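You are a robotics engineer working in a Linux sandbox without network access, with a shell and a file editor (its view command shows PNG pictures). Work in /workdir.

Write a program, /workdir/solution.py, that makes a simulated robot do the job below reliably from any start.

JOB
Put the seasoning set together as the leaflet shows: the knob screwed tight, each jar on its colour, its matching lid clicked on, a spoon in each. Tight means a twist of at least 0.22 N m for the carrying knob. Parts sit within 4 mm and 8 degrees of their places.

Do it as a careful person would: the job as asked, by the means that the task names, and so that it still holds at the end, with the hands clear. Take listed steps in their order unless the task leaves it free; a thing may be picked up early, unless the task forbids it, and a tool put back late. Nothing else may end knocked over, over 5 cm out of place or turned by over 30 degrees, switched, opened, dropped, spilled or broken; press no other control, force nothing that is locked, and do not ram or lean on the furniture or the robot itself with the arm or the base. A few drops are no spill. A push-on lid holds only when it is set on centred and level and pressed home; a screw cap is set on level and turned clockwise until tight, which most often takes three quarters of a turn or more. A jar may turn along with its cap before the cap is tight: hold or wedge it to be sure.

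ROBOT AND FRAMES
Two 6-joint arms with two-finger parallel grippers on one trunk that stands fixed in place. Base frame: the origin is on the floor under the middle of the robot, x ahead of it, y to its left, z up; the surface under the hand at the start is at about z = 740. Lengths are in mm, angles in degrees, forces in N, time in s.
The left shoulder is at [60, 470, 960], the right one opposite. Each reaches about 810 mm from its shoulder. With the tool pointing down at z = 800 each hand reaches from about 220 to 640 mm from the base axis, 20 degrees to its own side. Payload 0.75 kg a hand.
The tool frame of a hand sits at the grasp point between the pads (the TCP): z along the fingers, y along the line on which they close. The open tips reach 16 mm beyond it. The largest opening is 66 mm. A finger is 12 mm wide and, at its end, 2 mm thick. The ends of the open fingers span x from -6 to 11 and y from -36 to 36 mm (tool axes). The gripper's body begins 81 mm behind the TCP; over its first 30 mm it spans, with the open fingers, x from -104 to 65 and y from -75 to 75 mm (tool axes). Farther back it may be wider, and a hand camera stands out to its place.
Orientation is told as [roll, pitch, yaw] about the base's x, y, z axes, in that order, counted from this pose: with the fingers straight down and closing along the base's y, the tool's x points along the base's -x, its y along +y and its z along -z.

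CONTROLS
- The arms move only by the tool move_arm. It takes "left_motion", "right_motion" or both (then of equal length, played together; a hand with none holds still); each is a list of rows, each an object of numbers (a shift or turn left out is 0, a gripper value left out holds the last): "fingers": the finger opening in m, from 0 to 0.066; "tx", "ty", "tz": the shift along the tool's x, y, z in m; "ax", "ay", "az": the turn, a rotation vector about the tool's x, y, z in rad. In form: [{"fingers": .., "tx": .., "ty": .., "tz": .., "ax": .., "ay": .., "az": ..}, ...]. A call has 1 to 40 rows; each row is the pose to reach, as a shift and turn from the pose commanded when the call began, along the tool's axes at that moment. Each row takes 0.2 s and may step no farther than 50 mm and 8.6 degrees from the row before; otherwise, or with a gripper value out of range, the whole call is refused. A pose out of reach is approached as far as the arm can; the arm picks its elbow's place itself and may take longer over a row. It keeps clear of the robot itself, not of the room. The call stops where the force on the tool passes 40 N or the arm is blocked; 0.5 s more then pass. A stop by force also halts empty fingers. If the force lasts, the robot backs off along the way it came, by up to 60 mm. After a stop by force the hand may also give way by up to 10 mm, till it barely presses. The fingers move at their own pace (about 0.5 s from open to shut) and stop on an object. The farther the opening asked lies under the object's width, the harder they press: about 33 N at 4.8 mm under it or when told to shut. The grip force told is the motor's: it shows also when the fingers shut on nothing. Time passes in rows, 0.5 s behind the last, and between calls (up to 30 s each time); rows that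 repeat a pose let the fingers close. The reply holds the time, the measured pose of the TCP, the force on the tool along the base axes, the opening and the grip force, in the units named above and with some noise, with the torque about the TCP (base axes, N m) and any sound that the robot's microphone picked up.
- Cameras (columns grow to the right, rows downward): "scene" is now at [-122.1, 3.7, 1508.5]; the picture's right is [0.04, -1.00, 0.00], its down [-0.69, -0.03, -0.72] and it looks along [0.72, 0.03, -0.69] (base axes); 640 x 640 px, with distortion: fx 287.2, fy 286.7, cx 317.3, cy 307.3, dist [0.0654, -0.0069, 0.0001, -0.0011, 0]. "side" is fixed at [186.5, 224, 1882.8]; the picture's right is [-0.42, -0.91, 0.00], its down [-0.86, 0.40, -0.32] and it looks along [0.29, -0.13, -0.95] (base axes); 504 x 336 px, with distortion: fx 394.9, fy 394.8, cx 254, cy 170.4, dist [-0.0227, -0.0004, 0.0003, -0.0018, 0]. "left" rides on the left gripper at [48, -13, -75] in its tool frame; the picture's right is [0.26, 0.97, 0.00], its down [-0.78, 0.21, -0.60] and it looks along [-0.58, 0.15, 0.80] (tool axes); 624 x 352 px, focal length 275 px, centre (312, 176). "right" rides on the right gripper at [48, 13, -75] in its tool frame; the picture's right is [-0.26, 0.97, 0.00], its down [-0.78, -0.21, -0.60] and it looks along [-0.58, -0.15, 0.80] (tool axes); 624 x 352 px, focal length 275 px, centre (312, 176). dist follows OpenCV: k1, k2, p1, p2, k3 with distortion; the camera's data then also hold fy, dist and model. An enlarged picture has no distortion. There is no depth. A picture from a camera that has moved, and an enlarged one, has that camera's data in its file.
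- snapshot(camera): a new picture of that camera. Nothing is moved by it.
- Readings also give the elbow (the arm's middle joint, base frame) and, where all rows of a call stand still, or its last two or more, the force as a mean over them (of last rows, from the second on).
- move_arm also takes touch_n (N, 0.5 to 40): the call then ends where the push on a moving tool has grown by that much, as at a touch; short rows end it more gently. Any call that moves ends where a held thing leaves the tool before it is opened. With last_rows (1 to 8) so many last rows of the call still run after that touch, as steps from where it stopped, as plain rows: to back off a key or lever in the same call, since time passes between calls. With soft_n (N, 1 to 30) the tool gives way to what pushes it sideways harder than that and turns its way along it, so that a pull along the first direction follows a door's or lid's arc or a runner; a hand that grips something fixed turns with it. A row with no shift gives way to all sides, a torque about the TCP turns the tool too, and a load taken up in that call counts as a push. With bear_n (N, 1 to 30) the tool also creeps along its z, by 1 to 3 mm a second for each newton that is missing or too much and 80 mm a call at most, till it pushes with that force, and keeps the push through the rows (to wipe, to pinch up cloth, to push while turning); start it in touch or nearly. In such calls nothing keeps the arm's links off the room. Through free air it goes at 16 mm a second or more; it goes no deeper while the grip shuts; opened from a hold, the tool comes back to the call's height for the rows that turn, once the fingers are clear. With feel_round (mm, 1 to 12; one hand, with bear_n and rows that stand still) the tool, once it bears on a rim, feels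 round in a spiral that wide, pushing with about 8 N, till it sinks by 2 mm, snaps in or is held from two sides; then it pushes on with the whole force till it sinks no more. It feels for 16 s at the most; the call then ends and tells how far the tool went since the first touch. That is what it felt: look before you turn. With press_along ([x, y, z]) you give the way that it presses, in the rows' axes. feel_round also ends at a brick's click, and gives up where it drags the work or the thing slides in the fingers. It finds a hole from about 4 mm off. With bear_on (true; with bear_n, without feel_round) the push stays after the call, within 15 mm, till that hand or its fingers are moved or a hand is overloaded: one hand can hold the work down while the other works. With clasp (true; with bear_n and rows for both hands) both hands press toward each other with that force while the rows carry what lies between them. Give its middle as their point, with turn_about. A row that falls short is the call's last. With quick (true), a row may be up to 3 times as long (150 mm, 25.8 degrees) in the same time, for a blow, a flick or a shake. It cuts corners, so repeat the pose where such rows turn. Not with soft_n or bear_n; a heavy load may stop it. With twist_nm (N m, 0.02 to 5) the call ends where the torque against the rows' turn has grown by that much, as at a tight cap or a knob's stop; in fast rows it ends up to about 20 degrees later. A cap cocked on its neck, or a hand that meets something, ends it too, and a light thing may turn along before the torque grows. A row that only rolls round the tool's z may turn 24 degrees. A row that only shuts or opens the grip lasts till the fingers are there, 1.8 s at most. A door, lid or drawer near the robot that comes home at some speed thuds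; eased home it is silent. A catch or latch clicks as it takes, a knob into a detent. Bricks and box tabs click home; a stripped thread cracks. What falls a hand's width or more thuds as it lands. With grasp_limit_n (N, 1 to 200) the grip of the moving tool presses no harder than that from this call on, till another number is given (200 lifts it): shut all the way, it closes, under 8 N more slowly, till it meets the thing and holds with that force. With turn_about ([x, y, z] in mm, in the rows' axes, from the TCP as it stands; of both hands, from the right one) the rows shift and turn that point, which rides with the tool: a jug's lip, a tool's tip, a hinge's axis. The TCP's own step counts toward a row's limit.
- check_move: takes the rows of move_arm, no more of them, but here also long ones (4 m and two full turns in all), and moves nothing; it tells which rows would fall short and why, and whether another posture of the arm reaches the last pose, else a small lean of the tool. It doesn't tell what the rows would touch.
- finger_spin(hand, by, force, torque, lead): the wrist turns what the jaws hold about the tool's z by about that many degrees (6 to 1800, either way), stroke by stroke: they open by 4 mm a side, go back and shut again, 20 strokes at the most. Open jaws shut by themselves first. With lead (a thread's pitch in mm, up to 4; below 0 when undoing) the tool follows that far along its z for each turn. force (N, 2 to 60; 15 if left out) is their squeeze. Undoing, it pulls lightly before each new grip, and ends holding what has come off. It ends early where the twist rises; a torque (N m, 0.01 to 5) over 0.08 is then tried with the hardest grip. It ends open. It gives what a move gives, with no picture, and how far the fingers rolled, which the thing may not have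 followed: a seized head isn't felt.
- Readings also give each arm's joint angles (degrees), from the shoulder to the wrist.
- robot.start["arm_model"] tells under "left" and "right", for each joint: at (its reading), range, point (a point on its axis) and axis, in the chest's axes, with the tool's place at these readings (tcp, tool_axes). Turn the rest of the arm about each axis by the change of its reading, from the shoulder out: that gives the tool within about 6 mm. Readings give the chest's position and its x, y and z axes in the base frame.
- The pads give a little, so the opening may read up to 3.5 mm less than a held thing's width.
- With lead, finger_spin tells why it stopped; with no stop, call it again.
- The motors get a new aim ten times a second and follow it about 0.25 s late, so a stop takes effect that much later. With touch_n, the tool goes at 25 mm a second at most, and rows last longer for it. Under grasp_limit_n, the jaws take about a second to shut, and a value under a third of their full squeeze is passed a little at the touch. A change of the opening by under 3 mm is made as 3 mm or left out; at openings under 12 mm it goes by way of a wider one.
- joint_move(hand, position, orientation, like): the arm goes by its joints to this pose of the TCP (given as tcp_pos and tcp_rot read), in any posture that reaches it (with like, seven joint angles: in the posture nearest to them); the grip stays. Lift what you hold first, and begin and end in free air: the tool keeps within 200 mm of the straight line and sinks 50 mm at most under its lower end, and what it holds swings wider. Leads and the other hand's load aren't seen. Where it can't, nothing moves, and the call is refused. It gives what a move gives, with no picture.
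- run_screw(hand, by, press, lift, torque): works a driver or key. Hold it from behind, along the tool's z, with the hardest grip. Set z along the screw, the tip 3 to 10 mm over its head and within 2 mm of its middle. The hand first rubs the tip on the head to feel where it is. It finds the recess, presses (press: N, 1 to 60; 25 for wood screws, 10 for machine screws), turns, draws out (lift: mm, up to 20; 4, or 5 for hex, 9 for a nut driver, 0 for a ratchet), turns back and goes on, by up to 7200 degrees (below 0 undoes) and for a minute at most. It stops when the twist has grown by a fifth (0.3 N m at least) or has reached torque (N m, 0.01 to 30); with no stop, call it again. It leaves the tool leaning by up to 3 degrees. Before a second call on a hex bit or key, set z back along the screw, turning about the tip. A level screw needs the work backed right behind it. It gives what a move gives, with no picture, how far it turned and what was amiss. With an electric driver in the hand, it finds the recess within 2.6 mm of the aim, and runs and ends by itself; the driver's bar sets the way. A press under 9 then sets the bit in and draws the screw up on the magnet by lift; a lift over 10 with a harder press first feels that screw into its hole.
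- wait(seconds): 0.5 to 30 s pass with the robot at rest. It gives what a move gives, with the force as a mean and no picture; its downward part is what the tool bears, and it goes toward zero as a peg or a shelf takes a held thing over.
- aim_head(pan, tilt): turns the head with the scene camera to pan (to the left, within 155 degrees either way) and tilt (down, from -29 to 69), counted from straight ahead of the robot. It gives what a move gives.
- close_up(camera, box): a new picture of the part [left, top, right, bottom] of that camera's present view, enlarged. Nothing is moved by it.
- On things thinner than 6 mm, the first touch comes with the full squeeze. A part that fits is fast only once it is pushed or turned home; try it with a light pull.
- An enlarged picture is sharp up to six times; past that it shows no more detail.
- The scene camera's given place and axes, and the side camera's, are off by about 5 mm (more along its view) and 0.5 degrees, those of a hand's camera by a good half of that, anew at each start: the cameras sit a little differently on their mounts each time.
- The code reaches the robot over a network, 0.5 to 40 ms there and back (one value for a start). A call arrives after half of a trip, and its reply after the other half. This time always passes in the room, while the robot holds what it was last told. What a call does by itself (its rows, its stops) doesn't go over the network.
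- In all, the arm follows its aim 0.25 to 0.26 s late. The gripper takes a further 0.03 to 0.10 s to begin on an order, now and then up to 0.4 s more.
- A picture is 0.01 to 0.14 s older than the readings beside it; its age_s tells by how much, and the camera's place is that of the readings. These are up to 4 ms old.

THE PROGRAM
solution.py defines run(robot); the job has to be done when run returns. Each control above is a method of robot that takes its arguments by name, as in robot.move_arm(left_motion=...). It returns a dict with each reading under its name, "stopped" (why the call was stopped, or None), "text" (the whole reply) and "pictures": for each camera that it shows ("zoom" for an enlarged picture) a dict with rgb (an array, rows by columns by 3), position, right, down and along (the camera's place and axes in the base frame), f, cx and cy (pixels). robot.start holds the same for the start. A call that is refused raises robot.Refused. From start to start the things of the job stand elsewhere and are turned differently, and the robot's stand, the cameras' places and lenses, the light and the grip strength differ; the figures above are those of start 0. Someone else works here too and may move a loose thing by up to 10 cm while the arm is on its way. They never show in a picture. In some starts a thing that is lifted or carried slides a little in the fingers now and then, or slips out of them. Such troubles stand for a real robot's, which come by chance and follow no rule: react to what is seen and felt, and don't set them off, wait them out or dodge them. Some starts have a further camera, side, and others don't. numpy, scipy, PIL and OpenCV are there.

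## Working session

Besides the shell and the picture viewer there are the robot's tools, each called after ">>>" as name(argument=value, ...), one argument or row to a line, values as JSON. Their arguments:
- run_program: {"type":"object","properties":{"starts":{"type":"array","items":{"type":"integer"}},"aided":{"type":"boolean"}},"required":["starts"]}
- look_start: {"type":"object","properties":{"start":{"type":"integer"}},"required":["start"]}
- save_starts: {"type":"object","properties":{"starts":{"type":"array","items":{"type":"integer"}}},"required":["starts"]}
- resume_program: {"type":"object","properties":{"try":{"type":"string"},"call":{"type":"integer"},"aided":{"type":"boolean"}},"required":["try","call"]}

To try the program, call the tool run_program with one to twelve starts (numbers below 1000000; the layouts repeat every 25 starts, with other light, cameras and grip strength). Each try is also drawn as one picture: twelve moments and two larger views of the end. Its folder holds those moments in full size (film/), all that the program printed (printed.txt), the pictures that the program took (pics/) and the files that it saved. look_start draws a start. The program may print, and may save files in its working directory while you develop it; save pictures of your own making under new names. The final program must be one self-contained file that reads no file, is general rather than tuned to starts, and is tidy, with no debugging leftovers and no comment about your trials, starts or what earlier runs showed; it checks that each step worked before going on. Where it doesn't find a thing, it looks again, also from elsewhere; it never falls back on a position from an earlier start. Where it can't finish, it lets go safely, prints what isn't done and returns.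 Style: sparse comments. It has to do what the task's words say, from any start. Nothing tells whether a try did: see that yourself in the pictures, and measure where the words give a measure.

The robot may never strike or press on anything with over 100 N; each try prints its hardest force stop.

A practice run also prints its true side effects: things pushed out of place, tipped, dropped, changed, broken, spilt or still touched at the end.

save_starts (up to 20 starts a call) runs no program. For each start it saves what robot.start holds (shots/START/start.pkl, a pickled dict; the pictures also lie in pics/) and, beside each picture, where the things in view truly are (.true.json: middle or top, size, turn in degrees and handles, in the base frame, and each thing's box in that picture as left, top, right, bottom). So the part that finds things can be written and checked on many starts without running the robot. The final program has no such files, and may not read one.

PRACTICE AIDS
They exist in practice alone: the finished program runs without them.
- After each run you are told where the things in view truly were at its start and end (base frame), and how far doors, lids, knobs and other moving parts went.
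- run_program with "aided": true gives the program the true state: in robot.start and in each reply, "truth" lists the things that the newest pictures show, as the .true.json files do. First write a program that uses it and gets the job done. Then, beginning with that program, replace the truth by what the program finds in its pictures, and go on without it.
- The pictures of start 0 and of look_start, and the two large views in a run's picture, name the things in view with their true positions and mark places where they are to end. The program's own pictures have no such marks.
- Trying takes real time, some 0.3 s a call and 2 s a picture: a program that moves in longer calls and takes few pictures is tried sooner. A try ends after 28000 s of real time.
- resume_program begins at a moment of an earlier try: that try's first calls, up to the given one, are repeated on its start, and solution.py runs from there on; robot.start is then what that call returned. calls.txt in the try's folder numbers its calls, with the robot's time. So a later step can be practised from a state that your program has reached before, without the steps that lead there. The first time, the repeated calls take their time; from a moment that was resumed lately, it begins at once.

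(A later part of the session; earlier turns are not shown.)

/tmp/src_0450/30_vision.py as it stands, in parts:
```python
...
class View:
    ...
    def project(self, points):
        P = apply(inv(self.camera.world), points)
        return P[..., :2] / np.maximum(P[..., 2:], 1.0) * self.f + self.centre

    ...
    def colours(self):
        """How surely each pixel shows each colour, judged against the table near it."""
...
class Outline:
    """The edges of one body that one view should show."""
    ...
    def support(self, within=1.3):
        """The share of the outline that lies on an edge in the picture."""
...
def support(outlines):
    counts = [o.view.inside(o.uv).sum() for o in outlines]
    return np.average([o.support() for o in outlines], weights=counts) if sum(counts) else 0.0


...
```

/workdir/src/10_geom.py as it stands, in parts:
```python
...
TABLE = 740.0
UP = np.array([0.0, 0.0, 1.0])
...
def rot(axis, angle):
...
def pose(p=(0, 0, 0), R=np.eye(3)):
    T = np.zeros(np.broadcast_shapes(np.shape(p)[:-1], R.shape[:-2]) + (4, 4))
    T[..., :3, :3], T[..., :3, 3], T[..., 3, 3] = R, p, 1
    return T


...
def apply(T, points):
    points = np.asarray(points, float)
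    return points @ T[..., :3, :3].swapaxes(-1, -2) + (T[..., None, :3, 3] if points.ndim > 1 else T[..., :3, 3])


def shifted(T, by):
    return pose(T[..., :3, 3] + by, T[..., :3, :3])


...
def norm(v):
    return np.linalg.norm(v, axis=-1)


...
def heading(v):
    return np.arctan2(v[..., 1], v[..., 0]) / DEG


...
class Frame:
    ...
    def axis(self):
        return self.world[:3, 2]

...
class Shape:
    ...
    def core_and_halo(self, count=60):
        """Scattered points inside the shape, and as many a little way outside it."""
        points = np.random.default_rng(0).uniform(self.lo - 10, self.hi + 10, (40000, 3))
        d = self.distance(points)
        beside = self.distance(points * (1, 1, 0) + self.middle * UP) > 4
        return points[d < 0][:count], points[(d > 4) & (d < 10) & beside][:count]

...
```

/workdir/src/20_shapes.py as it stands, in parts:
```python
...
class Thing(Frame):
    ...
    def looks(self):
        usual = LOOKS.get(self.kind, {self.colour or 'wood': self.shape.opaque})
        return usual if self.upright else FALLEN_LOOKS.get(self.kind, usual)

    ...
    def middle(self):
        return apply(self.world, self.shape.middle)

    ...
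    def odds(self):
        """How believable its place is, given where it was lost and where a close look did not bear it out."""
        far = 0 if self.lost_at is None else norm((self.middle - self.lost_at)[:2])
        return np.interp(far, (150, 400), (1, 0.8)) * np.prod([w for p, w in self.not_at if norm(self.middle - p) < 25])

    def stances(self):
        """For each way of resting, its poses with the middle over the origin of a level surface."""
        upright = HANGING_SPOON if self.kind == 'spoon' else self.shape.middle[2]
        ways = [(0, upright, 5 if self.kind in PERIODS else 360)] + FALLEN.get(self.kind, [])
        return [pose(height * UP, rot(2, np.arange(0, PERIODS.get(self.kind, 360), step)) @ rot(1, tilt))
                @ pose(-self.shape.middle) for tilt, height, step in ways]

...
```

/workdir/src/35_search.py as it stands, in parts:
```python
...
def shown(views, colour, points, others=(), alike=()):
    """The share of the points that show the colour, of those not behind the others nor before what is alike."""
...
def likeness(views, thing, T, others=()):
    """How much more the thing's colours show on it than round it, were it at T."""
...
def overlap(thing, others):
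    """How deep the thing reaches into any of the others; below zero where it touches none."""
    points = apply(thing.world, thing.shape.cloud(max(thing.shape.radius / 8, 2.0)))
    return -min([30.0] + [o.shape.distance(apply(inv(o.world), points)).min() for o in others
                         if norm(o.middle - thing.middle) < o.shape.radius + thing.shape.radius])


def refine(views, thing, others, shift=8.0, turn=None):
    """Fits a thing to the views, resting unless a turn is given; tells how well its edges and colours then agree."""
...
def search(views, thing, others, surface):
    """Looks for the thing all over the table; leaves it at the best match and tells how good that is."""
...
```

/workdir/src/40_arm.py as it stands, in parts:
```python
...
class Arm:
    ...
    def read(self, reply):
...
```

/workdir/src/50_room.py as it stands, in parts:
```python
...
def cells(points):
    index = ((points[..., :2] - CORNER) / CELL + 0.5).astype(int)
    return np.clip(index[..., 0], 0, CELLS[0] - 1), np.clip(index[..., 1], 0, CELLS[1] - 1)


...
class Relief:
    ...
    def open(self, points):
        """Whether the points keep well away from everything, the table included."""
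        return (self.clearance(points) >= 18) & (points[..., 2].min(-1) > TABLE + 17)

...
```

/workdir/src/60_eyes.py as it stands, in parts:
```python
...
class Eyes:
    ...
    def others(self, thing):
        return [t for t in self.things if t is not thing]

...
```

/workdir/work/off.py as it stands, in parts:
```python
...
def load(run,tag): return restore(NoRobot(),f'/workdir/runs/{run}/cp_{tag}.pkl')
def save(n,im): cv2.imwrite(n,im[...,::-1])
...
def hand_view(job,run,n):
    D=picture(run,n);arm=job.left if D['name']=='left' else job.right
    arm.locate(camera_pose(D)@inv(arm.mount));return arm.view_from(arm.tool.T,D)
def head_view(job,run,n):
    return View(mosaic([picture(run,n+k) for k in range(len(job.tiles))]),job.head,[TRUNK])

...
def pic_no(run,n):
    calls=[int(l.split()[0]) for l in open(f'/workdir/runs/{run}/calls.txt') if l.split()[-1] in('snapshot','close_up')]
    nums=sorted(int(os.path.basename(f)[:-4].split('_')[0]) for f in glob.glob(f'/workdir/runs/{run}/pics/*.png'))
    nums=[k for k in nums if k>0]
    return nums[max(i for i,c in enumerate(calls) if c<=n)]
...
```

```bash
cd /workdir && cat > /tmp/a.py <<'E'
exec(open('/workdir/work/off.py').read())
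run='054_start100'
job=load(run,'finding_the_stand')
v=head_view(job,run,8)
p=v.project(np.array([[563,540,755.]]))[0].astype(int)
s=(slice(p[1]-60,p[1]+60),slice(p[0]-90,p[0]+90))
tiles=[v.rgb[s]]+[np.dstack([np.uint8(255*v.colours[c][s])]*3) for c in('black','white','table')]
save('/workdir/work/t.png',cv2.resize(np.vstack([np.hstack(tiles[:2]),np.hstack(tiles[2:])]),None,fx=3.5,fy=3.5))
sp=job.missing[0];print(job.missing, sp.name)
print(search([v],sp,job.things,job.surface),sp.middle)
sp.T=shifted(sp.stances()[1],np.array([563,540,TABLE]))[28]
for k in range(36):
    sp.T=shifted(sp.stances()[1],np.array([563,540,TABLE]))[k]
    if sp.axis[1]<-.9:
        print(k,sp.axis,refine([v],sp,job.things),sp.middle,[ (c,shown([v],c,apply(sp.world,sh.core_and_halo()[0])),shown([v],c,apply(sp.world,sh.core_and_halo()[1]))) for c,sh in sp.looks.items()])
print(job.surface[cells(np.array([563,540.]))], job.clutter[cells(np.array([[563,520.],[563,540.],[563,570.]]))])
E
python3 /tmp/a.py
```

```text
[<__main__.Thing object at 0x7f5f3a833070>] spoon
0.3208431430757778 [ 751.15 -218.12  785.92]
25 [-0.34 -0.92 -0.19] 0.48006530819103693 [560.11 541.1  755.08] [('black', np.float32(0.7009679), np.float32(0.3282677)), ('white', np.float32(0.31237125), np.float32(0.034829367))]
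26 [-0.17 -0.97 -0.19] 0.48216785978131765 [560.11 541.49 755.14] [('black', np.float32(0.6948176), np.float32(0.32416478)), ('white', np.float32(0.3060458), np.float32(0.0342204))]
27 [-0.   -0.98 -0.19] 0.4757473868676076 [559.98 542.04 754.99] [('black', np.float32(0.69563735), np.float32(0.3166534)), ('white', np.float32(0.3056179), np.float32(0.04493293))]
28 [ 0.17 -0.97 -0.19] 0.3861756937106454 [557.23 542.03 755.06] [('black', np.float32(0.7178531), np.float32(0.32013008)), ('white', np.float32(0.14852808), np.float32(0.03696365))]
29 [ 0.34 -0.92 -0.19] 0.11574113841786557 [563.58 543.38 755.6 ] [('black', np.float32(0.2971812), np.float32(0.25874996)), ('white', np.float32(0.025369426), np.float32(0.05268895))]
1 [40. 40. 40.]
```

View /workdir/work/t.png

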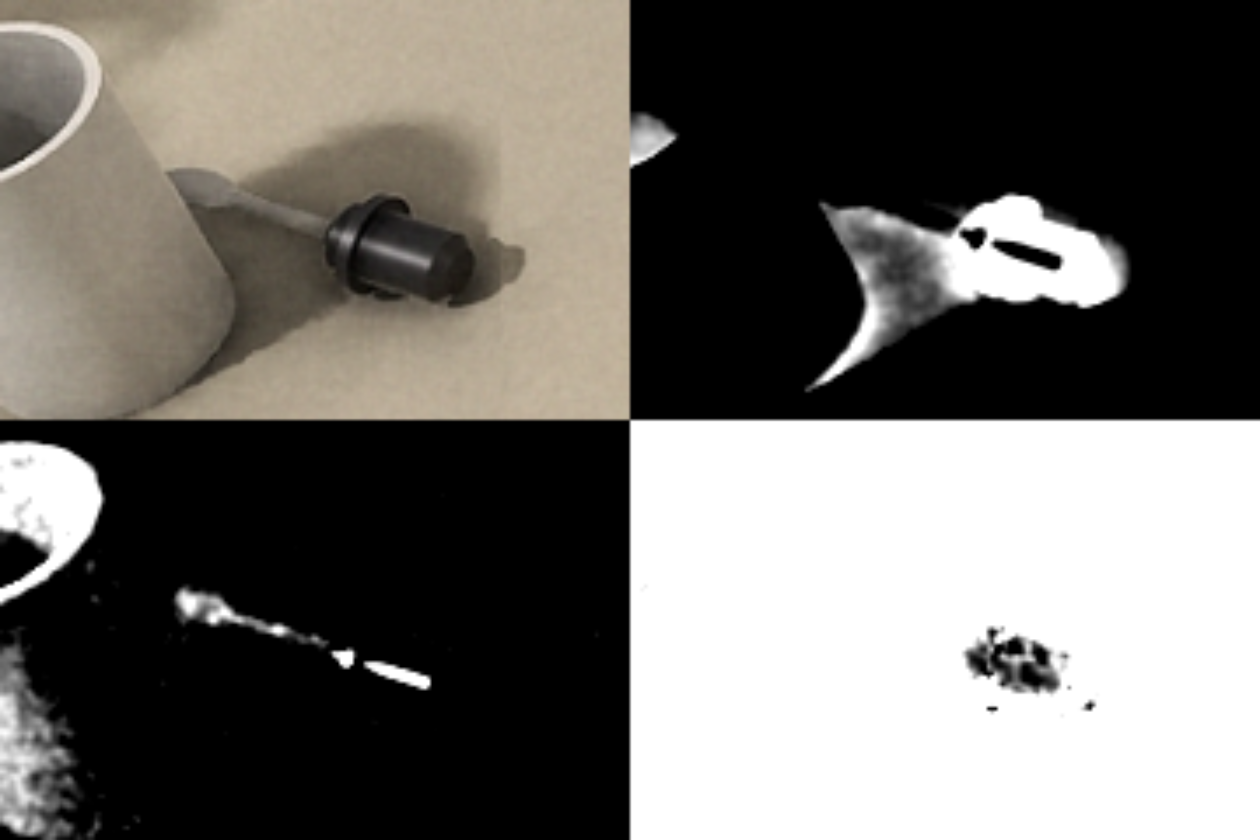

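```bash
cd /workdir && cat > /tmp/a.py <<'E'
exec(open('/workdir/work/off.py').read())
run='054_start100'
job=load(run,'finding_the_stand')
v=head_view(job,run,8)
sp=job.missing[0]
_c=candidates
def candidates(views, thing, stances, spots, step, others):
    thing.T = stances[0]
    colour, shape = next(iter(thing.looks.items()))
    stances = shifted(stances, -apply(stances, shape.middle) * (1, 1, 0))
    probes = apply(stances[::len(stances) // 3 + 2], shape.core_and_halo()[0][:8])
    spots = spots[np.max([shown(views, colour, points + spots[:, None]) for points in probes], 0) > 0.2]
    poses = shifted(stances[:, None], spots)
    scores, poses = np.concatenate([likeness(views, thing, row) for row in poses]), poses.reshape(-1, 4, 4)
    marks = apply(poses, thing.shape.middle + np.outer((-0.3, 0.3), UP) * thing.shape.hi[2]).reshape(-1, 6)
    rough = []
    for _ in range(60):
        if scores.max(initial=0) < 0.1:
            break
        i = np.argmax(scores);s=scores[i]
        scores[norm(marks - marks[i]) < 4 * step] = 0
        thing.T = poses[i]
        ok=overlap(thing, others) < 4 + step / 2
        if ok:
            rough.append((likeness(views, thing, thing.T, others) * thing.odds(), thing.T))
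        if len(stances)>1: print(_,round(s,2),thing.middle.round(),ok and round(rough[-1][0],2))
    rough.sort(key=lambda r: -r[0])
    return [T for score, T in rough[:5] if score > max(0.7 * rough[0][0], 0.05)]
print(search([v],sp,job.things,job.surface),sp.middle)
E
python3 /tmp/a.py; sed -n '/yellow jar\|FAILED/p' runs/054_start101/log.txt | cut -c1-150
```

```text
0 0.65 [416. 458. 755.] 0.05
1 0.64 [672. 295. 755.] -0.07
2 0.52 [664. 293. 755.] False
3 0.48 [423. 463. 755.] False
4 0.48 [681. 295. 755.] -0.01
5 0.47 [ 273. -482.  755.] 0.47
6 0.46 [ 627. -487.  755.] 0.46
7 0.46 [ 731. -487.  755.] 0.46
8 0.46 [ 740. -487.  755.] 0.46
9 0.46 [ 643. -487.  755.] 0.46
10 0.46 [ 664. -487.  755.] 0.46
11 0.45 [ 655. -487.  755.] 0.45
12 0.45 [ 695. -487.  755.] 0.45
13 0.45 [ 612. -487.  755.] 0.45
14 0.45 [ 756. -487.  755.] 0.45
15 0.45 [ 526. -487.  755.] 0.45
16 0.45 [ 682. -487.  755.] 0.45
17 0.45 [ 539. -487.  755.] 0.45
18 0.45 [ 557. -487.  755.] 0.45
19 0.45 [ 673. -487.  755.] 0.45
20 0.45 [ 514. -487.  755.] 0.45
21 0.45 [ 597. -487.  755.] 0.45
22 0.45 [ 435. -487.  755.] 0.45
23 0.45 [ 502. -487.  755.] 0.45
24 0.45 [ 484. -487.  755.] 0.45
25 0.45 [ 765. -487.  755.] 0.45
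26 0.45 [ 425. -487.  755.] 0.45
27 0.45 [ 566. -487.  755.] 0.45
28 0.45 [ 575. -487.  755.] 0.45
29 0.44 [ 410. -487.  755.] 0.44
30 0.44 [ 713. -487.  755.] 0.44
31 0.44 [ 548. -487.  755.] 0.44
32 0.44 [ 588. -487.  755.] 0.44
33 0.44 [ 343. -487.  755.] 0.44
34 0.44 [ 447. -487.  755.] 0.44
35 0.44 [ 468. -487.  755.] 0.44
36 0.44 [ 493. -487.  755.] 0.44
37 0.44 [ 704. -487.  755.] 0.44
38 0.44 [ 722. -487.  755.] 0.44
39 0.44 [ 459. -487.  755.] 0.44
40 0.44 [ 358. -487.  755.] 0.44
41 0.44 [ 331. -487.  755.] 0.44
42 0.44 [ 392. -487.  755.] 0.44
43 0.43 [ 380. -487.  755.] 0.43
44 0.43 [ 367. -487.  755.] 0.43
45 0.43 [ 315. -487.  755.] 0.43
46 0.43 [ 263. -482.  755.] 0.43
47 0.43 [ 401. -487.  755.] 0.43
48 0.42 [ 306. -487.  755.] 0.42
49 0.42 [ 238. -372.  755.] 0.42
50 0.42 [ 281. -483.  755.] 0.42
51 0.41 [ 383. -492.  755.] 0.41
52 0.41 [ 395. -492.  755.] 0.41
53 0.41 [ 374. -492.  755.] 0.41
54 0.41 [ 355. -492.  755.] 0.41
55 0.41 [ 364. -492.  755.] 0.41
56 0.41 [ 340. -492.  755.] 0.41
57 0.4 [ 331. -492.  755.] 0.4
58 0.4 [ 410. -492.  755.] 0.4
59 0.4 [ 297. -487.  755.] 0.4
0.3208431430757778 [ 751.15 -218.12  785.92]
[14] found yellow jar 0.73 [ 331. -170.  775.]
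[56] station [ 390. -100.] ['yellow jar', 'green jar', 'blue jar', 'spoon'] [-13.06 -11.69]
[56] relocate yellow jar right jar 1.2
[58] sight yellow jar 0.55 [ 0.2  1.7 -0.7]
[60] sight yellow jar 0.61 [-0.2 -0.2 -0.2]
[63] gripped yellow jar 51.1 [0.2 0.5 0.1]
[65] hold yellow jar 0.59 [ 0.   0.1  0.6  0.3 -0.1  0. ] [0.77 0.59]
** FAILED Mishap('the right arm did not get through: stopped in row 11 (right hand): the held thing left the tool; the commanded pose is now the measu
[411] found yellow jar 0.67 [ 334. -376.  765.]
[415] examine yellow jar 0.55 0.44 [ 335. -375.  765.] [-0.98 -0.2  -0.01]
[415] examine yellow jar 0.23 0.44 [ 335. -375.  765.] [-0.98 -0.2  -0.01]
** FAILED Mishap('the yellow jar is not where it seemed to be')
[440] found yellow jar 0.43 [ 309. -356.  767.]
[444] examine yellow jar 0.45 0.41 [ 317. -380.  765.] [0.98 0.2  0.01]
[444] examine yellow jar 0.16 0.41 [ 317. -380.  765.] [0.98 0.2  0.01]
** FAILED Mishap('the yellow jar is not where it seemed to be')
[501] found yellow jar 0.52 [ 802. -223.  768.]
[505] examine yellow jar 0.43 0.27 [ 783. -210.  768.] [ 0.24 -0.97 -0.06]
[505] examine yellow jar 0.1 0.27 [ 783. -210.  768.] [ 0.24 -0.97 -0.06]
** FAILED Mishap('the yellow jar is not where it seemed to be')
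** FAILED Mishap('the yellow jar is nowhere to be seen')
** FAILED Mishap('the yellow jar is nowhere to be seen')
[670] found yellow jar 0.5 [ 331. -341.  765.]
[674] examine yellow jar 0.56 0.5 [ 318. -378.  765.] [0.98 0.2  0.  ]
[674] examine yellow jar 0.03 0.5 [ 318. -378.  765.] [0.98 0.2  0.  ]
[674] fetch yellow jar ('right', 54.0, array([ 0.48, -0.13, -0.87]))
[674] relocate yellow jar right jar 6.2
[676] sight yellow jar 0.5 [-0.3 -1.   0.1]
[678] sight yellow jar 0.56 [0.  0.  0.2]
[681] gripped yellow jar 50.4 [ 0.4  0.9 -1.4]
[683] hold yellow jar 0.45 [-0.7 -0.5  0.3 -0.3  0.4 -0. ] [0.63 0.44]
[686] hold yellow jar 0.53 [ 2.1  0.6 -2.8  0.6 -2.   0. ] [0.71 0.53]
[690] fetch yellow jar ('right', 2.2, array([-0.04,  0.34, -0.94]))
[692] sight yellow jar 0.41 [ 5.2 -2.1  0.1]
** FAILED Mishap('the yellow jar is not where it was')
[701] found yellow jar 0.75 [ 547. -458.  773.]
[705] examine yellow jar 0.73 0.43 [ 546. -456.  772.] [-0.01 -0.03 -1.  ]
[705] examine yellow jar 0.21 0.43 [ 546. -456.  772.] [-0.01 -0.03 -1.  ]
[705] fetch yellow jar None
[705] relocate yellow jar right jar foot 20.2
[707] sight yellow jar 0.65 [-0.  -1.8 -0.5]
[709] sight yellow jar 0.7 [-1.2 -0.7  1.4]
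[712] gripped yellow jar 51.1 [ 0.  -0.3  1.1]
[714] hold yellow jar 0.61 [-0.1  0.1 -0.8  0.1 -0.1  0. ] [0.79 0.62]
[714] handover yellow jar 15.6 [[0.41, 0.71, -0.57], [420.0, 60.0, 1010.0]] [-0.37 -0.82  0.44] [ 0.04 -0.17 -0.98]
[716] hold yellow jar 0.62 [-0.  -0.2  0.   0.3  0.1  0. ] [0.8  0.63]
[719] take yellow jar 0.62 0.44 1.0 [-1.5  1.8 -3.6 -0.4  0.3 -0.5]
[721] take yellow jar 0.59 0.2 0.83 [-2.3  2.4 -3.4  0.1  0.1 -0.4]
[724] gripped yellow jar 50.6 [ 0.4  0.5 -0.5]
[729] hold yellow jar 0.65 [ 0.4 -0.6 -0.5 -0.7 -0.2  0. ] [0.83 0.64]
[732] hold yellow jar 0.73 [ 0.3 -0.6 -0.  -0.6 -0.3 -0. ] [0.9  0.72]
[736] fetch yellow jar ('right', 1.9, array([ 0.02,  0.17, -0.98]))
[739] sight yellow jar 0.65 [-1.2  4.  -0.5]
[741] sight yellow jar 0.66 [ 0.1 -0.5 -0.2]
[744] gripped yellow jar 50.6 [-1.6 -0.   1.9]
[746] hold yellow jar 0.66 [ 0.1  0.2  0.6  0.6  0.  -0. ] [0.83 0.67]
[748] hold yellow jar 0.6 [-0.2  0.2  0.1  0.3  0.1 -0. ] [0.78 0.6 ]
[751] measure yellow jar 0.2 0.53 0.57 0.78 0.78 0.59 [-0.8 -0.6 -2.4  0.2  0.2  0. ]
[751] measure yellow jar 0.83 0.8 0.59 0.58 0.64 0.25 0.49 [-0.8 -0.6 -2.4  0.2  0.2  0. ]
[755] measure yellow jar 0.36 0.6 0.42 0.8 0.84 0.62 [ 0.9  0.  -0.1 -0.   0.  -0.2]
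[755] measure yellow jar 0.84 0.8 0.59 0.56 0.72 0.1 0.45 [ 0.9  0.  -0.1 -0.   0.  -0.2]
[763] inspect yellow jar 0.48 0.77 0.54 0.74 0.8 0.78 0.78 [-0.9 -0.4 -1.1  0.1  1.4  0. ]
```

```bash
cd /workdir && cat > /tmp/a.py <<'E'
exec(open('/workdir/work/off.py').read())
run='054_start101'
job=load(run,'rec2')
rows=[]
for n in (413,415,442,444,703,705):
    v=hand_view(job,run,pic_no(run,n))
    im=np.hstack([v.rgb]+[np.dstack([np.uint8(255*v.colours[c])]*3) for c in('yellow','wood')])
    rows.append(cv2.resize(im,(1500,282)));print(v.size,v.f)
save('/workdir/work/t.png',np.vstack(rows))
E
python3 /tmp/a.py; ls runs/054_start101/n0415* runs/054_start101/n0444*; cat work/det2.py | head -60
```

```text
[624 352] 275.0
[624 352] 275.0
[624 352] 275.0
[624 352] 275.0
[624 352] 275.0
[624 352] 275.0
runs/054_start101/n0415_0.jpg
runs/054_start101/n0415_1.jpg
runs/054_start101/n0444_3.jpg
runs/054_start101/n0444_4.jpg
exec(open('/workdir/work/sv.py').read())
for s in map(int,sys.argv[1:]):
    D=survey(s);v=raw_scene(D);T=true_things(D);H=[hand_view(h) for h in D['hand']]
    st=Thing('stand');search([v],st,[]);e0=(st.pos-D['stand'][:3,3])[:2]
    st.T=D['stand'];H0=v.camera.T.copy()
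    def errs():
        E=[]
        for t in T:
            if t.kind in('lid','guard','long spacer','knob'):
                o=Thing(t.kind,t.T.copy(),t.colour);refine([v],o,[],14);E.append((o.pos-t.pos)[:2])
        E=np.array(E);return f'mean {E.mean(0).round(1)} maxdev {norm(E-E.mean(0)).max():.1f}'
    for r in(22,0): fit([(v,[st],r)],{v.camera:freedom((5,5,7),.5)})
    a=errs()
    F=[st]
    for t in [Thing(k) for k in('rack','guard','peg board')]+[Thing('lid',None,c) for c in COLOURS]:
        if search([v],t,F)>.43: F.append(t)
    t0=time.time()
    fit([(x,F,0) for x in [v]+H[:12]],{v.camera:freedom((5,5,7),.5),**{t:t.resting(5) for t in F[1:]},**{x.camera.parent:freedom(1,.25) for x in H[:12]}})
    print(s,e0.round(),a,'|',errs(),f'{time.time()-t0:.0f}s')
    O=[t for t in T if t.kind!='spoon']+F[1:2]+F[3:4];out=[]
    for x in H[-4:]:
        O2=list(O);r=[]
        for k in range(4):
            t=Thing('spoon');sc=search([x],t,O2)
            o=min([o for o in T if o.kind=='spoon'],key=lambda o:norm(o.middle-t.middle));r.append(f'{sc*100:.0f}:{norm(o.middle-t.middle):.0f}/{angle_between(o.axis,t.axis):.0f}')
            if sc<.43: break
            O2.append(t)
        out.append(' '.join(r))
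    print('    ',' | '.join(out),flush=True)
```

View /workdir/work/t.png

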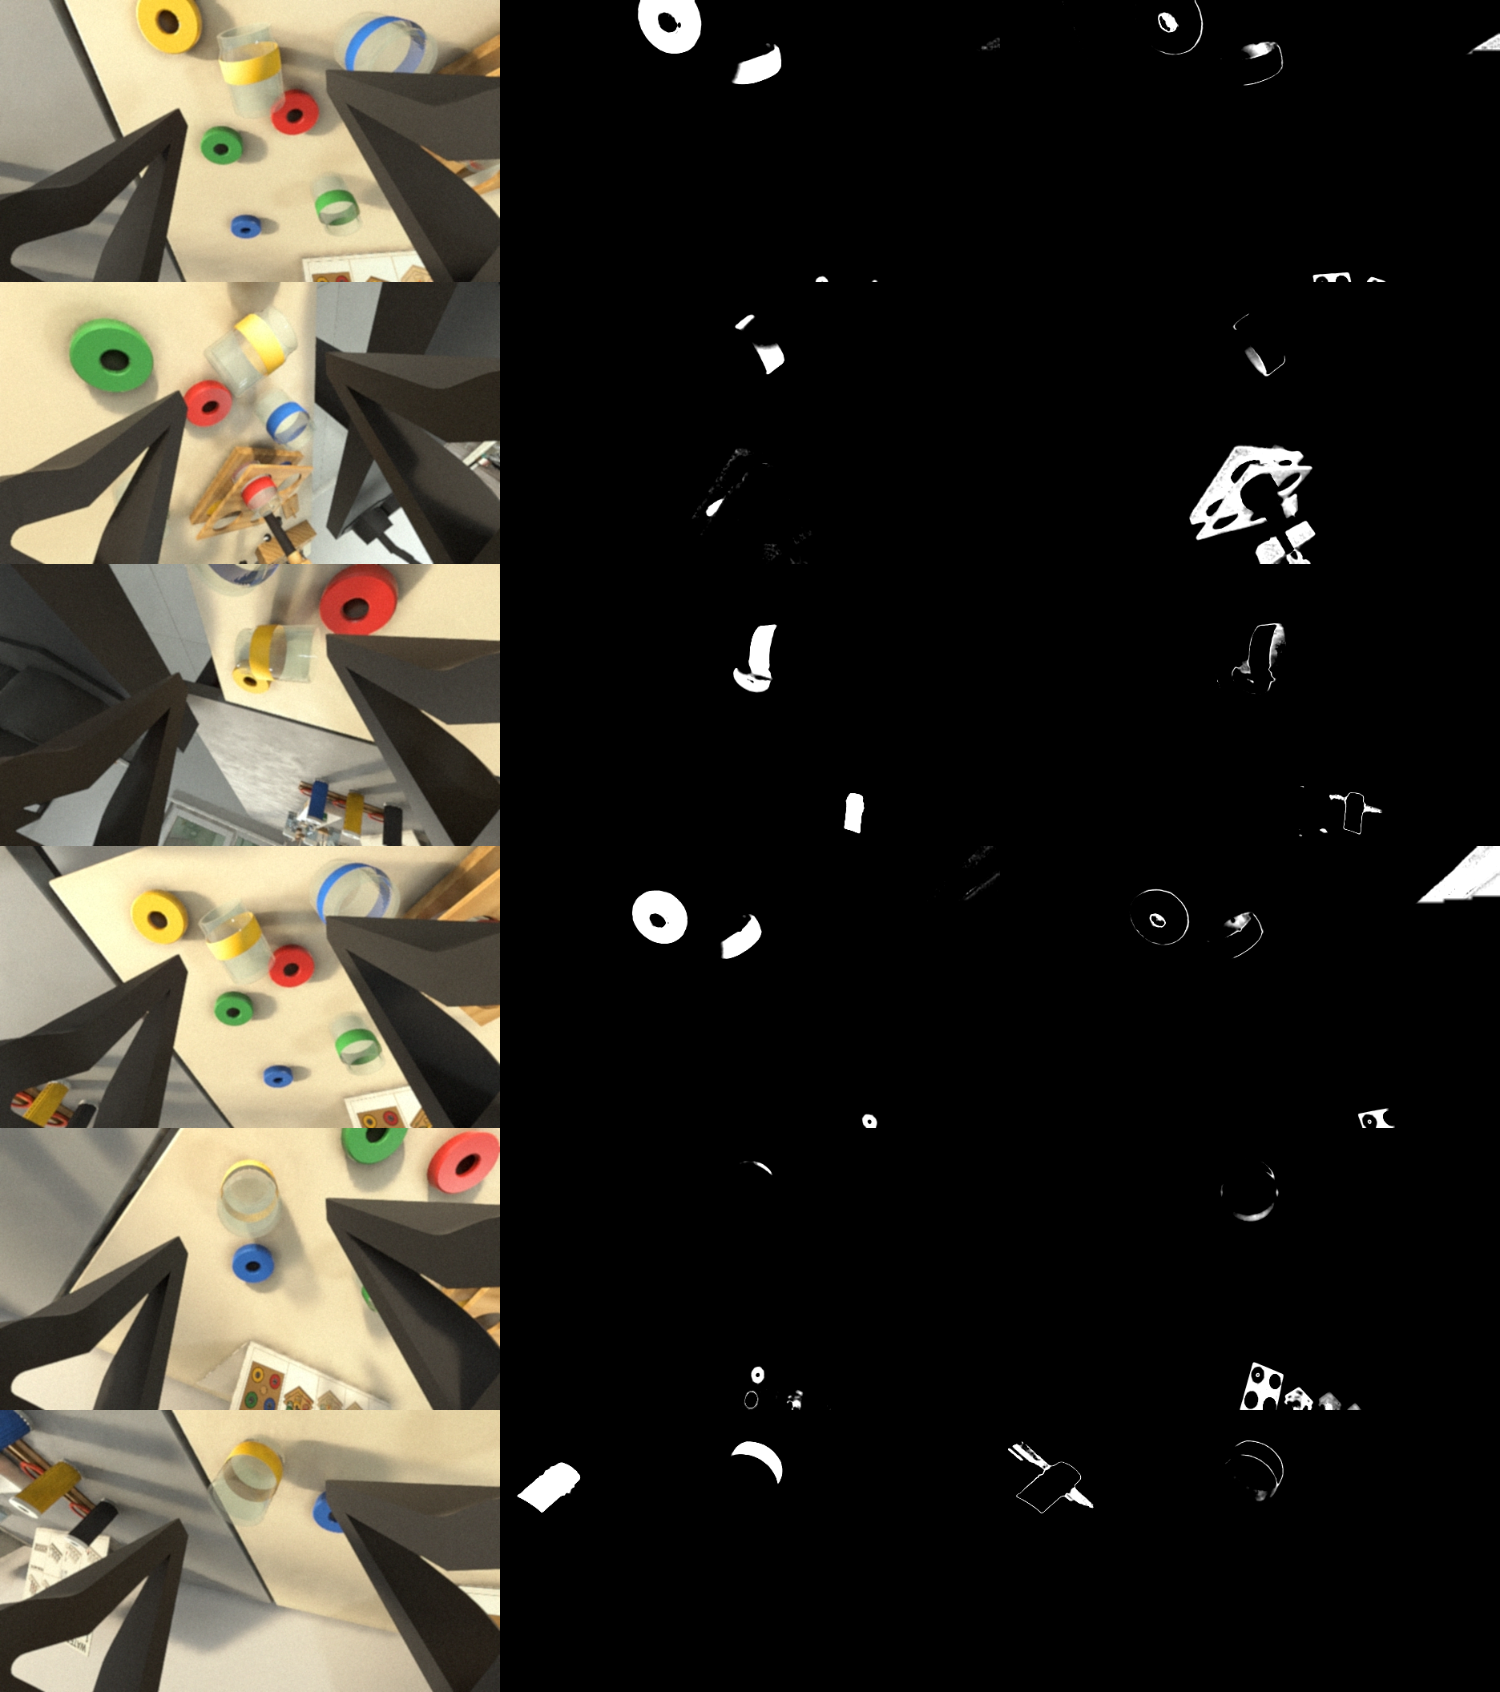

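```bash
cd /workdir && for c in red yellow green blue; do echo $c; grep -h "examine $c jar" runs/0[3-5]*/log.txt | awk 'NR%2==1{printf "%s ", $6}'; echo; done; for c in spoon knob "short spacer" "long spacer" "lid"; do echo $c; grep -h "examine.* $c " runs/0[3-5]*/log.txt | sed 's/.*examine [a-z ]*//' | awk 'NR%2==1{printf "%s ", $2}'; echo; done; cat work/sv.py; cat work/det.py; ls shots surveys 2>/dev/null | head -40
```

```text
red
0.56 0.25 0.69 0.77 0.62 0.71 0.18 0.27 0.12 -0.01 0.24 0.19 0.65 0.64 0.73 0.65 0.7 
yellow
0.48 0.18 0.4 0.38 0.6 0.42 0.56 0.63 0.55 0.6 0.48 0.33 0.0 -0.01 0.0 0.34 0.24 0.53 0.69 0.47 0.47 0.66 0.38 0.49 0.49 0.64 0.65 0.65 0.44 0.41 0.27 0.5 0.43 0.67 
green
0.45 0.52 0.4 0.55 0.61 0.65 0.57 0.57 0.61 0.52 0.42 0.44 0.59 0.43 0.44 0.45 0.67 0.67 0.68 0.29 0.5 0.62 0.61 0.57 0.59 0.59 0.63 
blue
0.52 0.53 0.5 0.49 0.55 0.48 0.58 0.59 0.61 0.63 0.45 0.65 0.67 0.63 0.62 0.62 0.6 0.65 0.64 0.67 0.6 0.61 0.67 
spoon
0.18 0.32 0.23 0.35 0.25 0.29 0.73 0.55 0.73 0.7 0.59 0.72 0.61 0.67 0.65 0.74 0.53 0.74 0.71 0.67 0.61 0.75 0.6 0.76 0.67 0.57 0.71 0.13 0.56 0.25 0.39 0.1 0.32 0.16 0.7 0.68 0.67 0.66 0.74 0.66 0.64 0.51 0.67 0.56 0.65 0.22 0.7 0.75 0.59 0.64 0.74 0.56 0.57 0.76 0.7 0.65 0.68 0.6 0.57 0.72 0.27 0.52 0.65 0.75 0.71 0.72 0.72 0.68 0.66 0.69 0.7 0.27 0.2 0.15 0.24 0.2 0.19 0.2 0.13 0.32 0.65 0.66 0.72 0.63 
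knob
0.55 0.49 0.5 0.59 0.47 0.44 0.62 0.49 0.48 0.67 0.4 0.89 
short spacer
0.19 0.45 0.0 0.39 0.0 0.22 0.44 0.17 0.38 0.14 0.42 0.2 0.27 0.14 0.31 0.31 0.04 0.58 0.73 0.78 0.65 0.7 0.85 0.6 0.6 0.51 0.56 0.58 0.53 0.6 0.55 0.6 0.8 
long spacer
0.74 0.53 0.59 0.71 0.67 
lid
0.82 0.44 0.81 0.82 0.67 0.79 0.76 0.88 0.85 0.92 0.86 0.89 0.88 0.87 0.88 0.9 0.87 0.89 0.91 
import glob,pickle,sys,time
exec(''.join(open(f).read() for f in sorted(glob.glob('/workdir/src/*.py'))))
np.set_printoptions(precision=2, suppress=True, linewidth=200)
def survey(s): return pickle.load(open(sorted(glob.glob(f'/workdir/runs/*_start{s}/survey.pkl'))[-1],'rb'))
def hand_view(h):
    tool=Frame(h['tool']);cam=Frame(h['mount'],tool)
    fingers=[Frame(pose((0,s*h['w']/2,0)),tool,FINGERS[s]) for s in FINGERS]
    return View(dict(rgb=h['rgb'],f=h['f'],cx=h['centre'][0]+.5,cy=h['centre'][1]+.5),cam,fingers)
def save(name,rgb): cv2.imwrite(name,np.ascontiguousarray(rgb[...,::-1]))
def raw_scene(D): return View(mosaic(D['tiles']),Frame(camera_pose(D['tiles'][0])))
NAMES={'seasoning stand base':'stand','short spacer':'short spacer','jar guard':'guard','long spacer':'long spacer','carrying knob':'knob'}
def true_things(D):
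    out=[];seen=set()
    for t in D['truth']+D['truth2']:
        n=t['name'];c=np.array(t['centre']);key=(n,tuple(c))
        if key in seen: continue
        seen.add(key)
        kind=NAMES.get(n) or ('spoon' if n=='stopper spoon' else n.split()[-1]);col=n.split()[0] if kind in('jar','lid') else None
        R=rot(2,t['yaw'])@rot(0,t.get('tilt',0))
        h={'stand':150,'guard':28}.get(kind,t['size'][2])
        out.append(Thing(kind,pose(c-R[:,2]*h/2,R),col))
    return out
def scene(D):
    v=raw_scene(D);big=[t for t in true_things(D) if t.kind in('stand','guard','lid')]
    for r in(15,0): fit([(v,big,r)],{v.camera:freedom(5,.5)})
    return v
def overlay(v,things,im=None,col=(0,255,0)):
    im=np.ascontiguousarray(v.rgb.copy()) if im is None else im
    for t in things:
        for p in Outline(v,t,things,3).uv:
            if np.abs(p).max()<1e4: cv2.circle(im,(int(p[0]*16),int(p[1]*16)),10,col,-1,cv2.LINE_AA,4)
    return im
exec(open('/workdir/work/sv.py').read())
def wanted(): return [Thing(k) for k in('stand','rack','guard','peg board')]+[Thing(k,None,c) for k in('lid','jar') for c in COLOURS]+[Thing(k) for k in('knob','long spacer')+('spoon',)*4+('short spacer',)]
for s in map(int,sys.argv[1:]):
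    D=survey(s);v=scene(D);T=true_things(D);F=[];t0=time.time();line=[]
    for t in wanted():
        sc=search([v],t,F)
        c=[o for o in T if o.name==t.name];e=''
        if c:
            o=min(c,key=lambda o:norm(o.middle-t.middle));d=norm(o.middle-t.middle);a=angle_between(o.axis,t.axis)
            if t.kind.endswith('spacer'): a=min(a,180-a)
            if d>4 or a>6: e=f'!{d:.0f}/{a:.0f}'
        line.append(f'{sc*100:.0f}{e}')
        if sc>.3: F.append(t)
    print(s,' '.join(line),f'{time.time()-t0:.0f}s',flush=True)
    save(f'/tmp/det{s}.png',overlay(v,F)[:,250:-250])
shots:
0
1
10
11
12
13
14
2
3
4
5
6
7
8
9
```

```bash
cd /workdir && grep -n "rec[0-9]* call" runs/054_start101/log.txt | cut -c1-60; cat > /tmp/a.py <<'E'
exec(open('/workdir/work/off.py').read())
run='054_start101'
rows=[]
for tag,ns in (('rec2',(413,415)),('rec3',(442,444)),('rec7',(672,674))):
    job=load(run,tag);t=job.parts['yellow jar'];others=job.others(t)
    views=[]
    for n in ns:
        v=hand_view(job,run,pic_no(run,n));views.append(v)
    last=views[1].camera.parent.T.copy();print(views[0].camera.parent is views[1].camera.parent)
    ims=[]
    for mid,ax in (((335,-375,765),(-.98,-.2,0)),((318,-378,765),(.98,.2,0))):
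        views[1].camera.parent.T=last
        t.T=pose(np.array(mid,float),rot(2,heading(np.array(ax)))@rot(1,90))@pose(-t.shape.middle)
        for s in(5,2): sc=refine(views,t,others,s,2*s)
        print(tag,mid,round(sc,2),t.middle,[round(Outline(v,t,others).support(),2) for v in views],likeness(views,t,t.world,others))
        for v in views:
            im=cv2.resize(v.rgb,None,fx=3,fy=3,interpolation=cv2.INTER_CUBIC)
            for p in Outline(v,t,others).uv: cv2.circle(im,(int(p[0]*3+1),int(p[1]*3+1)),1,(0,0,255),-1)
            c=(v.project(t.middle)*3).astype(int);im=cv2.copyMakeBorder(im,200,200,200,200,0)
            ims.append(im[c[1]:c[1]+400,c[0]:c[0]+400])
    rows.append(np.hstack(ims))
save('/workdir/work/t.png',np.vstack(rows))
E
python3 /tmp/a.py
```

```text
46:== rec1 call 67 t=133.8 real=191 incalls=92
213:== rec2 call 415 t=636.9 real=738 incalls=596
219:== rec3 call 444 t=676.1 real=784 incalls=630
225:== rec4 call 505 t=792.1 real=885 incalls=711
228:== rec5 call 562 t=902.9 real=979 incalls=790
231:== rec6 call 619 t=1005.7 real=1097 incalls=894
246:== rec7 call 692 t=1141.0 real=1224 incalls=999
False
rec2 (335, -375, 765) 0.44 [ 334.77 -375.35  765.3 ] [0.55, 0.56] 0.25733355
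rec2 (318, -378, 765) 0.39 [ 318.38 -378.75  766.28] [0.47, 0.38] 0.2819314
False
rec3 (335, -375, 765) 0.35 [ 333.87 -375.64  765.95] [0.61, 0.59] 0.15292327
rec3 (318, -378, 765) 0.4 [ 317.36 -379.83  764.8 ] [0.46, 0.43] 0.28056085
False
rec7 (335, -375, 765) 0.48 [ 334.84 -374.96  765.19] [0.53, 0.49] 0.33479452
rec7 (318, -378, 765) 0.5 [ 318.45 -378.45  765.47] [0.56, 0.4] 0.39233443
```

View /workdir/work/t.png

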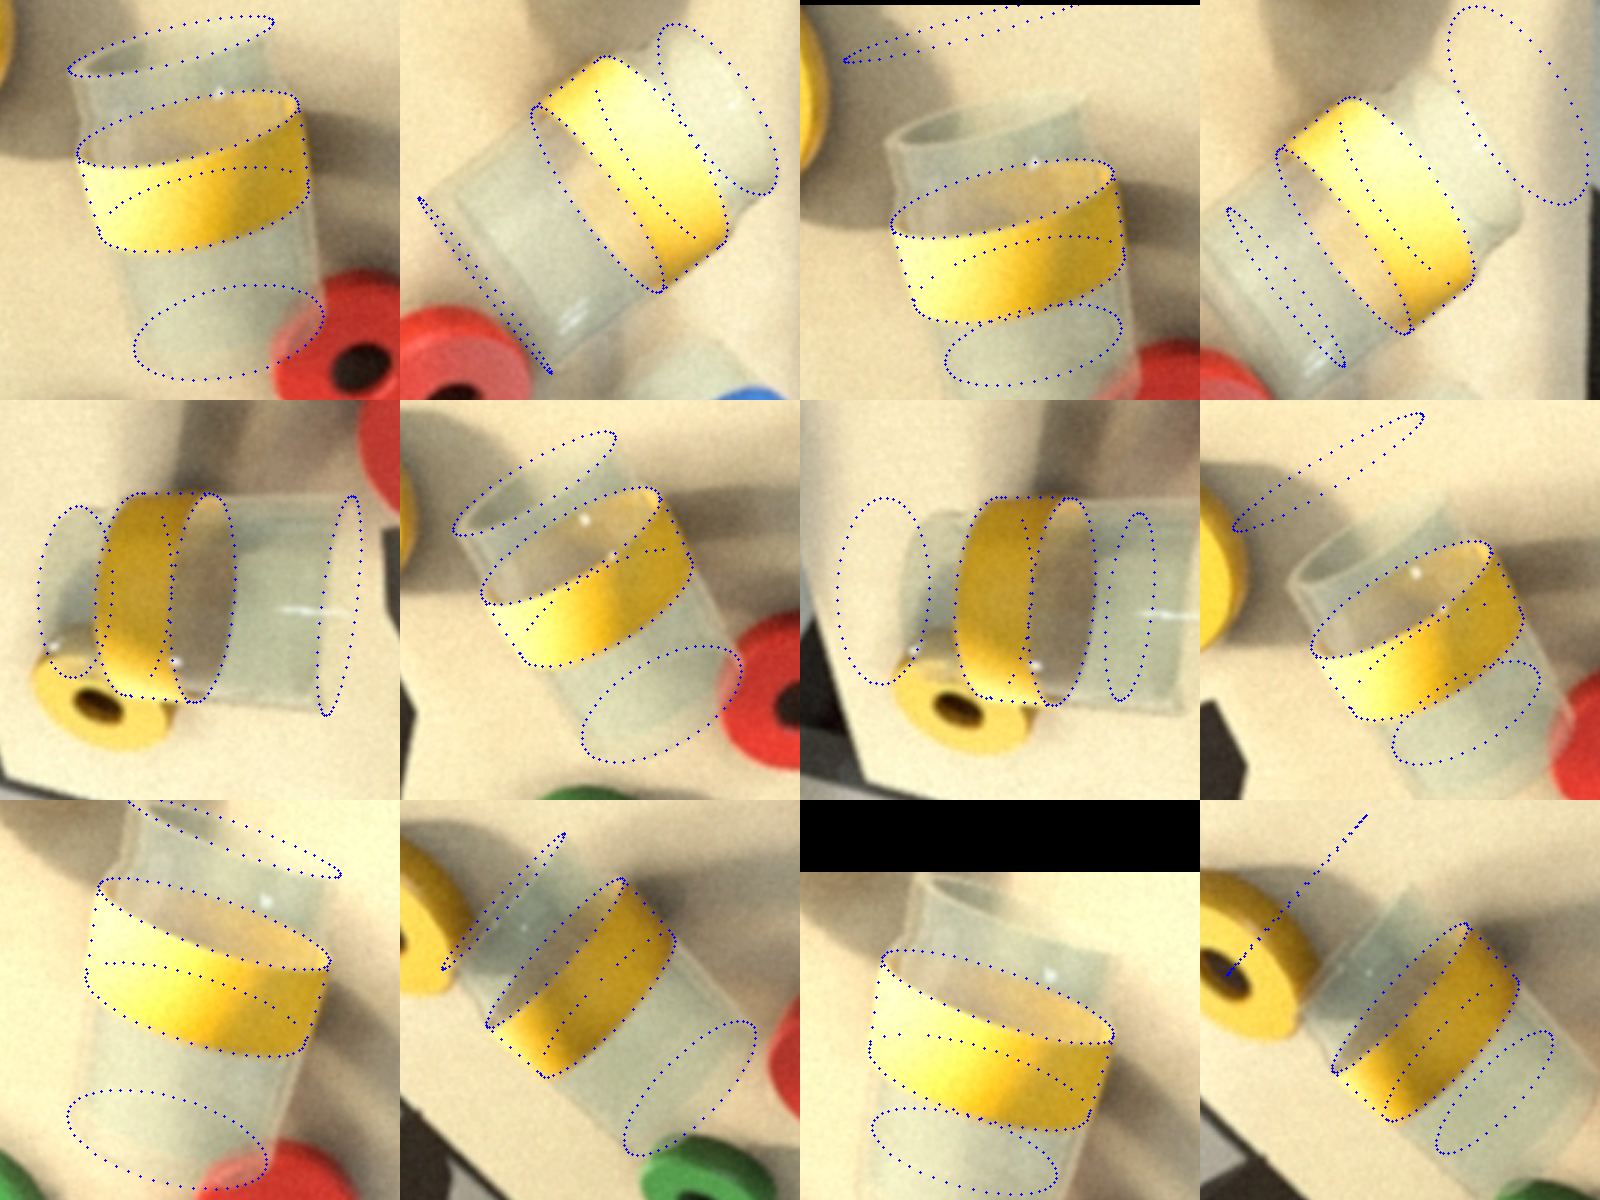

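```bash
cd /workdir && sed -n '/class Shape/,$p' src/10_geom.py; grep -n "core_and_halo" src/*.py | cut -c1-150; cat work/fall2.py | head -50; ls runs/*/survey.pkl | wc -l
```

```text
class Shape:
    """Turned solids, boxes and bores: edges to fit, and a distance for sight lines and clearance."""

    def __init__(self, opaque=None):
        self.rings, self.lines, self.cones, self.boxes, self.bores = [], [], [], [], []
        self.hulls, self.outlined, self.opaque = [], [], opaque or self
        self.lo, self.hi = np.full(3, np.inf), np.full(3, -np.inf)

    def _grow(self, lo, hi):
        self.lo, self.hi = np.minimum(self.lo, lo), np.maximum(self.hi, hi)
        self.middle, self.radius = (self.lo + self.hi) / 2, norm(self.hi - self.lo) / 2
        return self

    def turned(self, profile, rings=None, outline=True):
        for (r0, z0), (r1, z1) in zip(profile, profile[1:]):
            if z1 > z0:
                self.cones.append((r0, z0, r1, z1))
                self.outlined += [(r0, z0, r1, z1)] * outline
                r = max(r0, r1)
                self._grow((-r, -r, z0), (r, r, z1))
        self.rings += [(0, 0, z, r) for r, z in (profile if rings is None else rings)]
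        return self

    def box(self, lo, hi, edges=True):
        self.boxes.append((np.array(lo, float), np.array(hi, float)))
        corners = list(itertools.product(*zip(lo, hi)))
        self.lines += [(a, b) for a, b in itertools.combinations(corners, 2)
                       if edges and np.count_nonzero(np.subtract(a, b)) == 1]
        return self._grow(lo, hi)

    def hull(self, corners):
        self.hulls.append(np.unique(ConvexHull(corners).equations.round(6), axis=0))
        return self._grow(np.min(corners, 0), np.max(corners, 0))

    def bore(self, r, z0, z1, rings, at=(0, 0)):
        self.bores.append((*at, r, z0, z1))
        self.rings += [(*at, z, r) for z in rings]
        return self

    def distance(self, P):
        r, z = np.hypot(P[..., 0], P[..., 1]), P[..., 2]
        d = np.full(r.shape, 1e3)
        for r0, z0, r1, z1 in self.cones:
            side, end = r - np.interp(z, (z0, z1), (r0, r1)), np.maximum(z0 - z, z - z1)
            d = np.minimum(d, np.where((side > 0) & (end > 0), np.hypot(side, end), np.maximum(side, end)))
        for lo, hi in self.boxes:
            out = np.maximum(lo - P, P - hi)
            d = np.minimum(d, norm(np.maximum(out, 0)) + np.minimum(out.max(-1), 0))
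        for planes in self.hulls:
            d = np.minimum(d, (P @ planes[:, :3].T + planes[:, 3]).max(-1))
        for x, y, radius, z0, z1 in self.bores:
            d = np.maximum(d, np.minimum(radius - np.hypot(P[..., 0] - x, P[..., 1] - y), np.minimum(z - z0, z1 - z)))
        return d

    @functools.cache
    def cloud(self, step=2.0):
        """Points on the surface, about that far apart."""
        axes = [np.linspace(a, b, int((b - a) / 2) + 2) for a, b in zip(self.lo, self.hi)]
        grid = np.stack(np.meshgrid(*axes), -1).reshape(-1, 3)
        points = grid[np.abs(self.distance(grid) + 0.6) < 1.1]
        points = points[np.argsort(-norm(points - self.middle))]
        return points[np.unique(((points - self.middle) // step), axis=0, return_index=True)[1]]

    @functools.cache
    def core_and_halo(self, count=60):
        """Scattered points inside the shape, and as many a little way outside it."""
        points = np.random.default_rng(0).uniform(self.lo - 10, self.hi + 10, (40000, 3))
        d = self.distance(points)
        beside = self.distance(points * (1, 1, 0) + self.middle * UP) > 4
        return points[d < 0][:count], points[(d > 4) & (d < 10) & beside][:count]

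    def edges(self, eye, step):
        """Points and tangents on the creases, and on the outline as seen from the eye."""
        points, tangents = [], []
        for x, y, z, r in self.rings:
            a = np.linspace(0, 2 * np.pi, int(np.clip(2 * np.pi * r / step, 12, 90)), endpoint=False)
            points.append(np.c_[x + r * np.cos(a), y + r * np.sin(a), z + 0 * a])
            tangents.append(np.c_[-np.sin(a), np.cos(a), 0 * a])
        lines = list(self.lines)
        for r0, z0, r1, z1 in self.outlined:
            c = (r0 + (r1 - r0) * (eye[2] - z0) / (z1 - z0)) / max(np.hypot(eye[0], eye[1]), 1e-6)
            for side in (-1, 1) if abs(c) < 1 else ():
                a = np.arctan2(eye[1], eye[0]) + side * np.arccos(c)
                lines.append([(r * np.cos(a), r * np.sin(a), z) for r, z in ((r0, z0), (r1, z1))])
        for a, b in np.array(lines, float).reshape(-1, 2, 3):
            n = int(np.clip(round(norm(b - a) / step), 0, 60))
            points.append(a + np.outer((np.arange(n) + 0.5) / max(n, 1), b - a))
            tangents.append(np.tile(unit(b - a), (n, 1)))
        return np.vstack(points), np.vstack(tangents)


src/10_geom.py:182:    def core_and_halo(self, count=60):
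src/35_search.py:23:        core, halo = (apply(T, points) for points in shape.core_and_halo())
src/35_search.py:54:    probes = apply(stances[::len(stances) // 3 + 2], shape.core_and_halo()[0][:8])
src/80_job.py:49:        disc = Shape().turned([(17, SEAT_FLOOR - 1), (17, SEAT_FLOOR + 1)]).core_and_halo()[0]
src/80_job.py:452:                score += shown([view], colour, apply(thing.world, shape.core_and_halo()[0]), self.others(thing)) / 2
exec(open('/workdir/work/fall.py').read())
ims=[];seen=set()
for f in sorted(glob.glob('/workdir/runs/030_*/search*.pkl')):
    thing,others,views,area,tr=case(f)
    if not tr or len(views)!=2 or (len(sys.argv)>1 and thing.kind not in sys.argv[1]): continue
    c=np.array(tr['centre'],float);p=np.r_[area.mean(0),TABLE]
    if norm(c[:2]-p[:2])>45 or c[2]<700: tag='FALSE'
    else: tag=''
    thing.T=flat(*p[:2]);t0=time.time();sc=settle(views,thing,others)
    print(f[23],f[-8:-4],thing.name,tag,round(sc,2),'d',(thing.middle-c).round(),'tilt',round(angle_between(thing.axis,UP)),tr.get('tilt'),f'{time.time()-t0:.0f}s',flush=True)
    for v in views: ims.append(patch(v,thing.middle,[thing],size=45,out=150))
sheet(ims,10)
15
```

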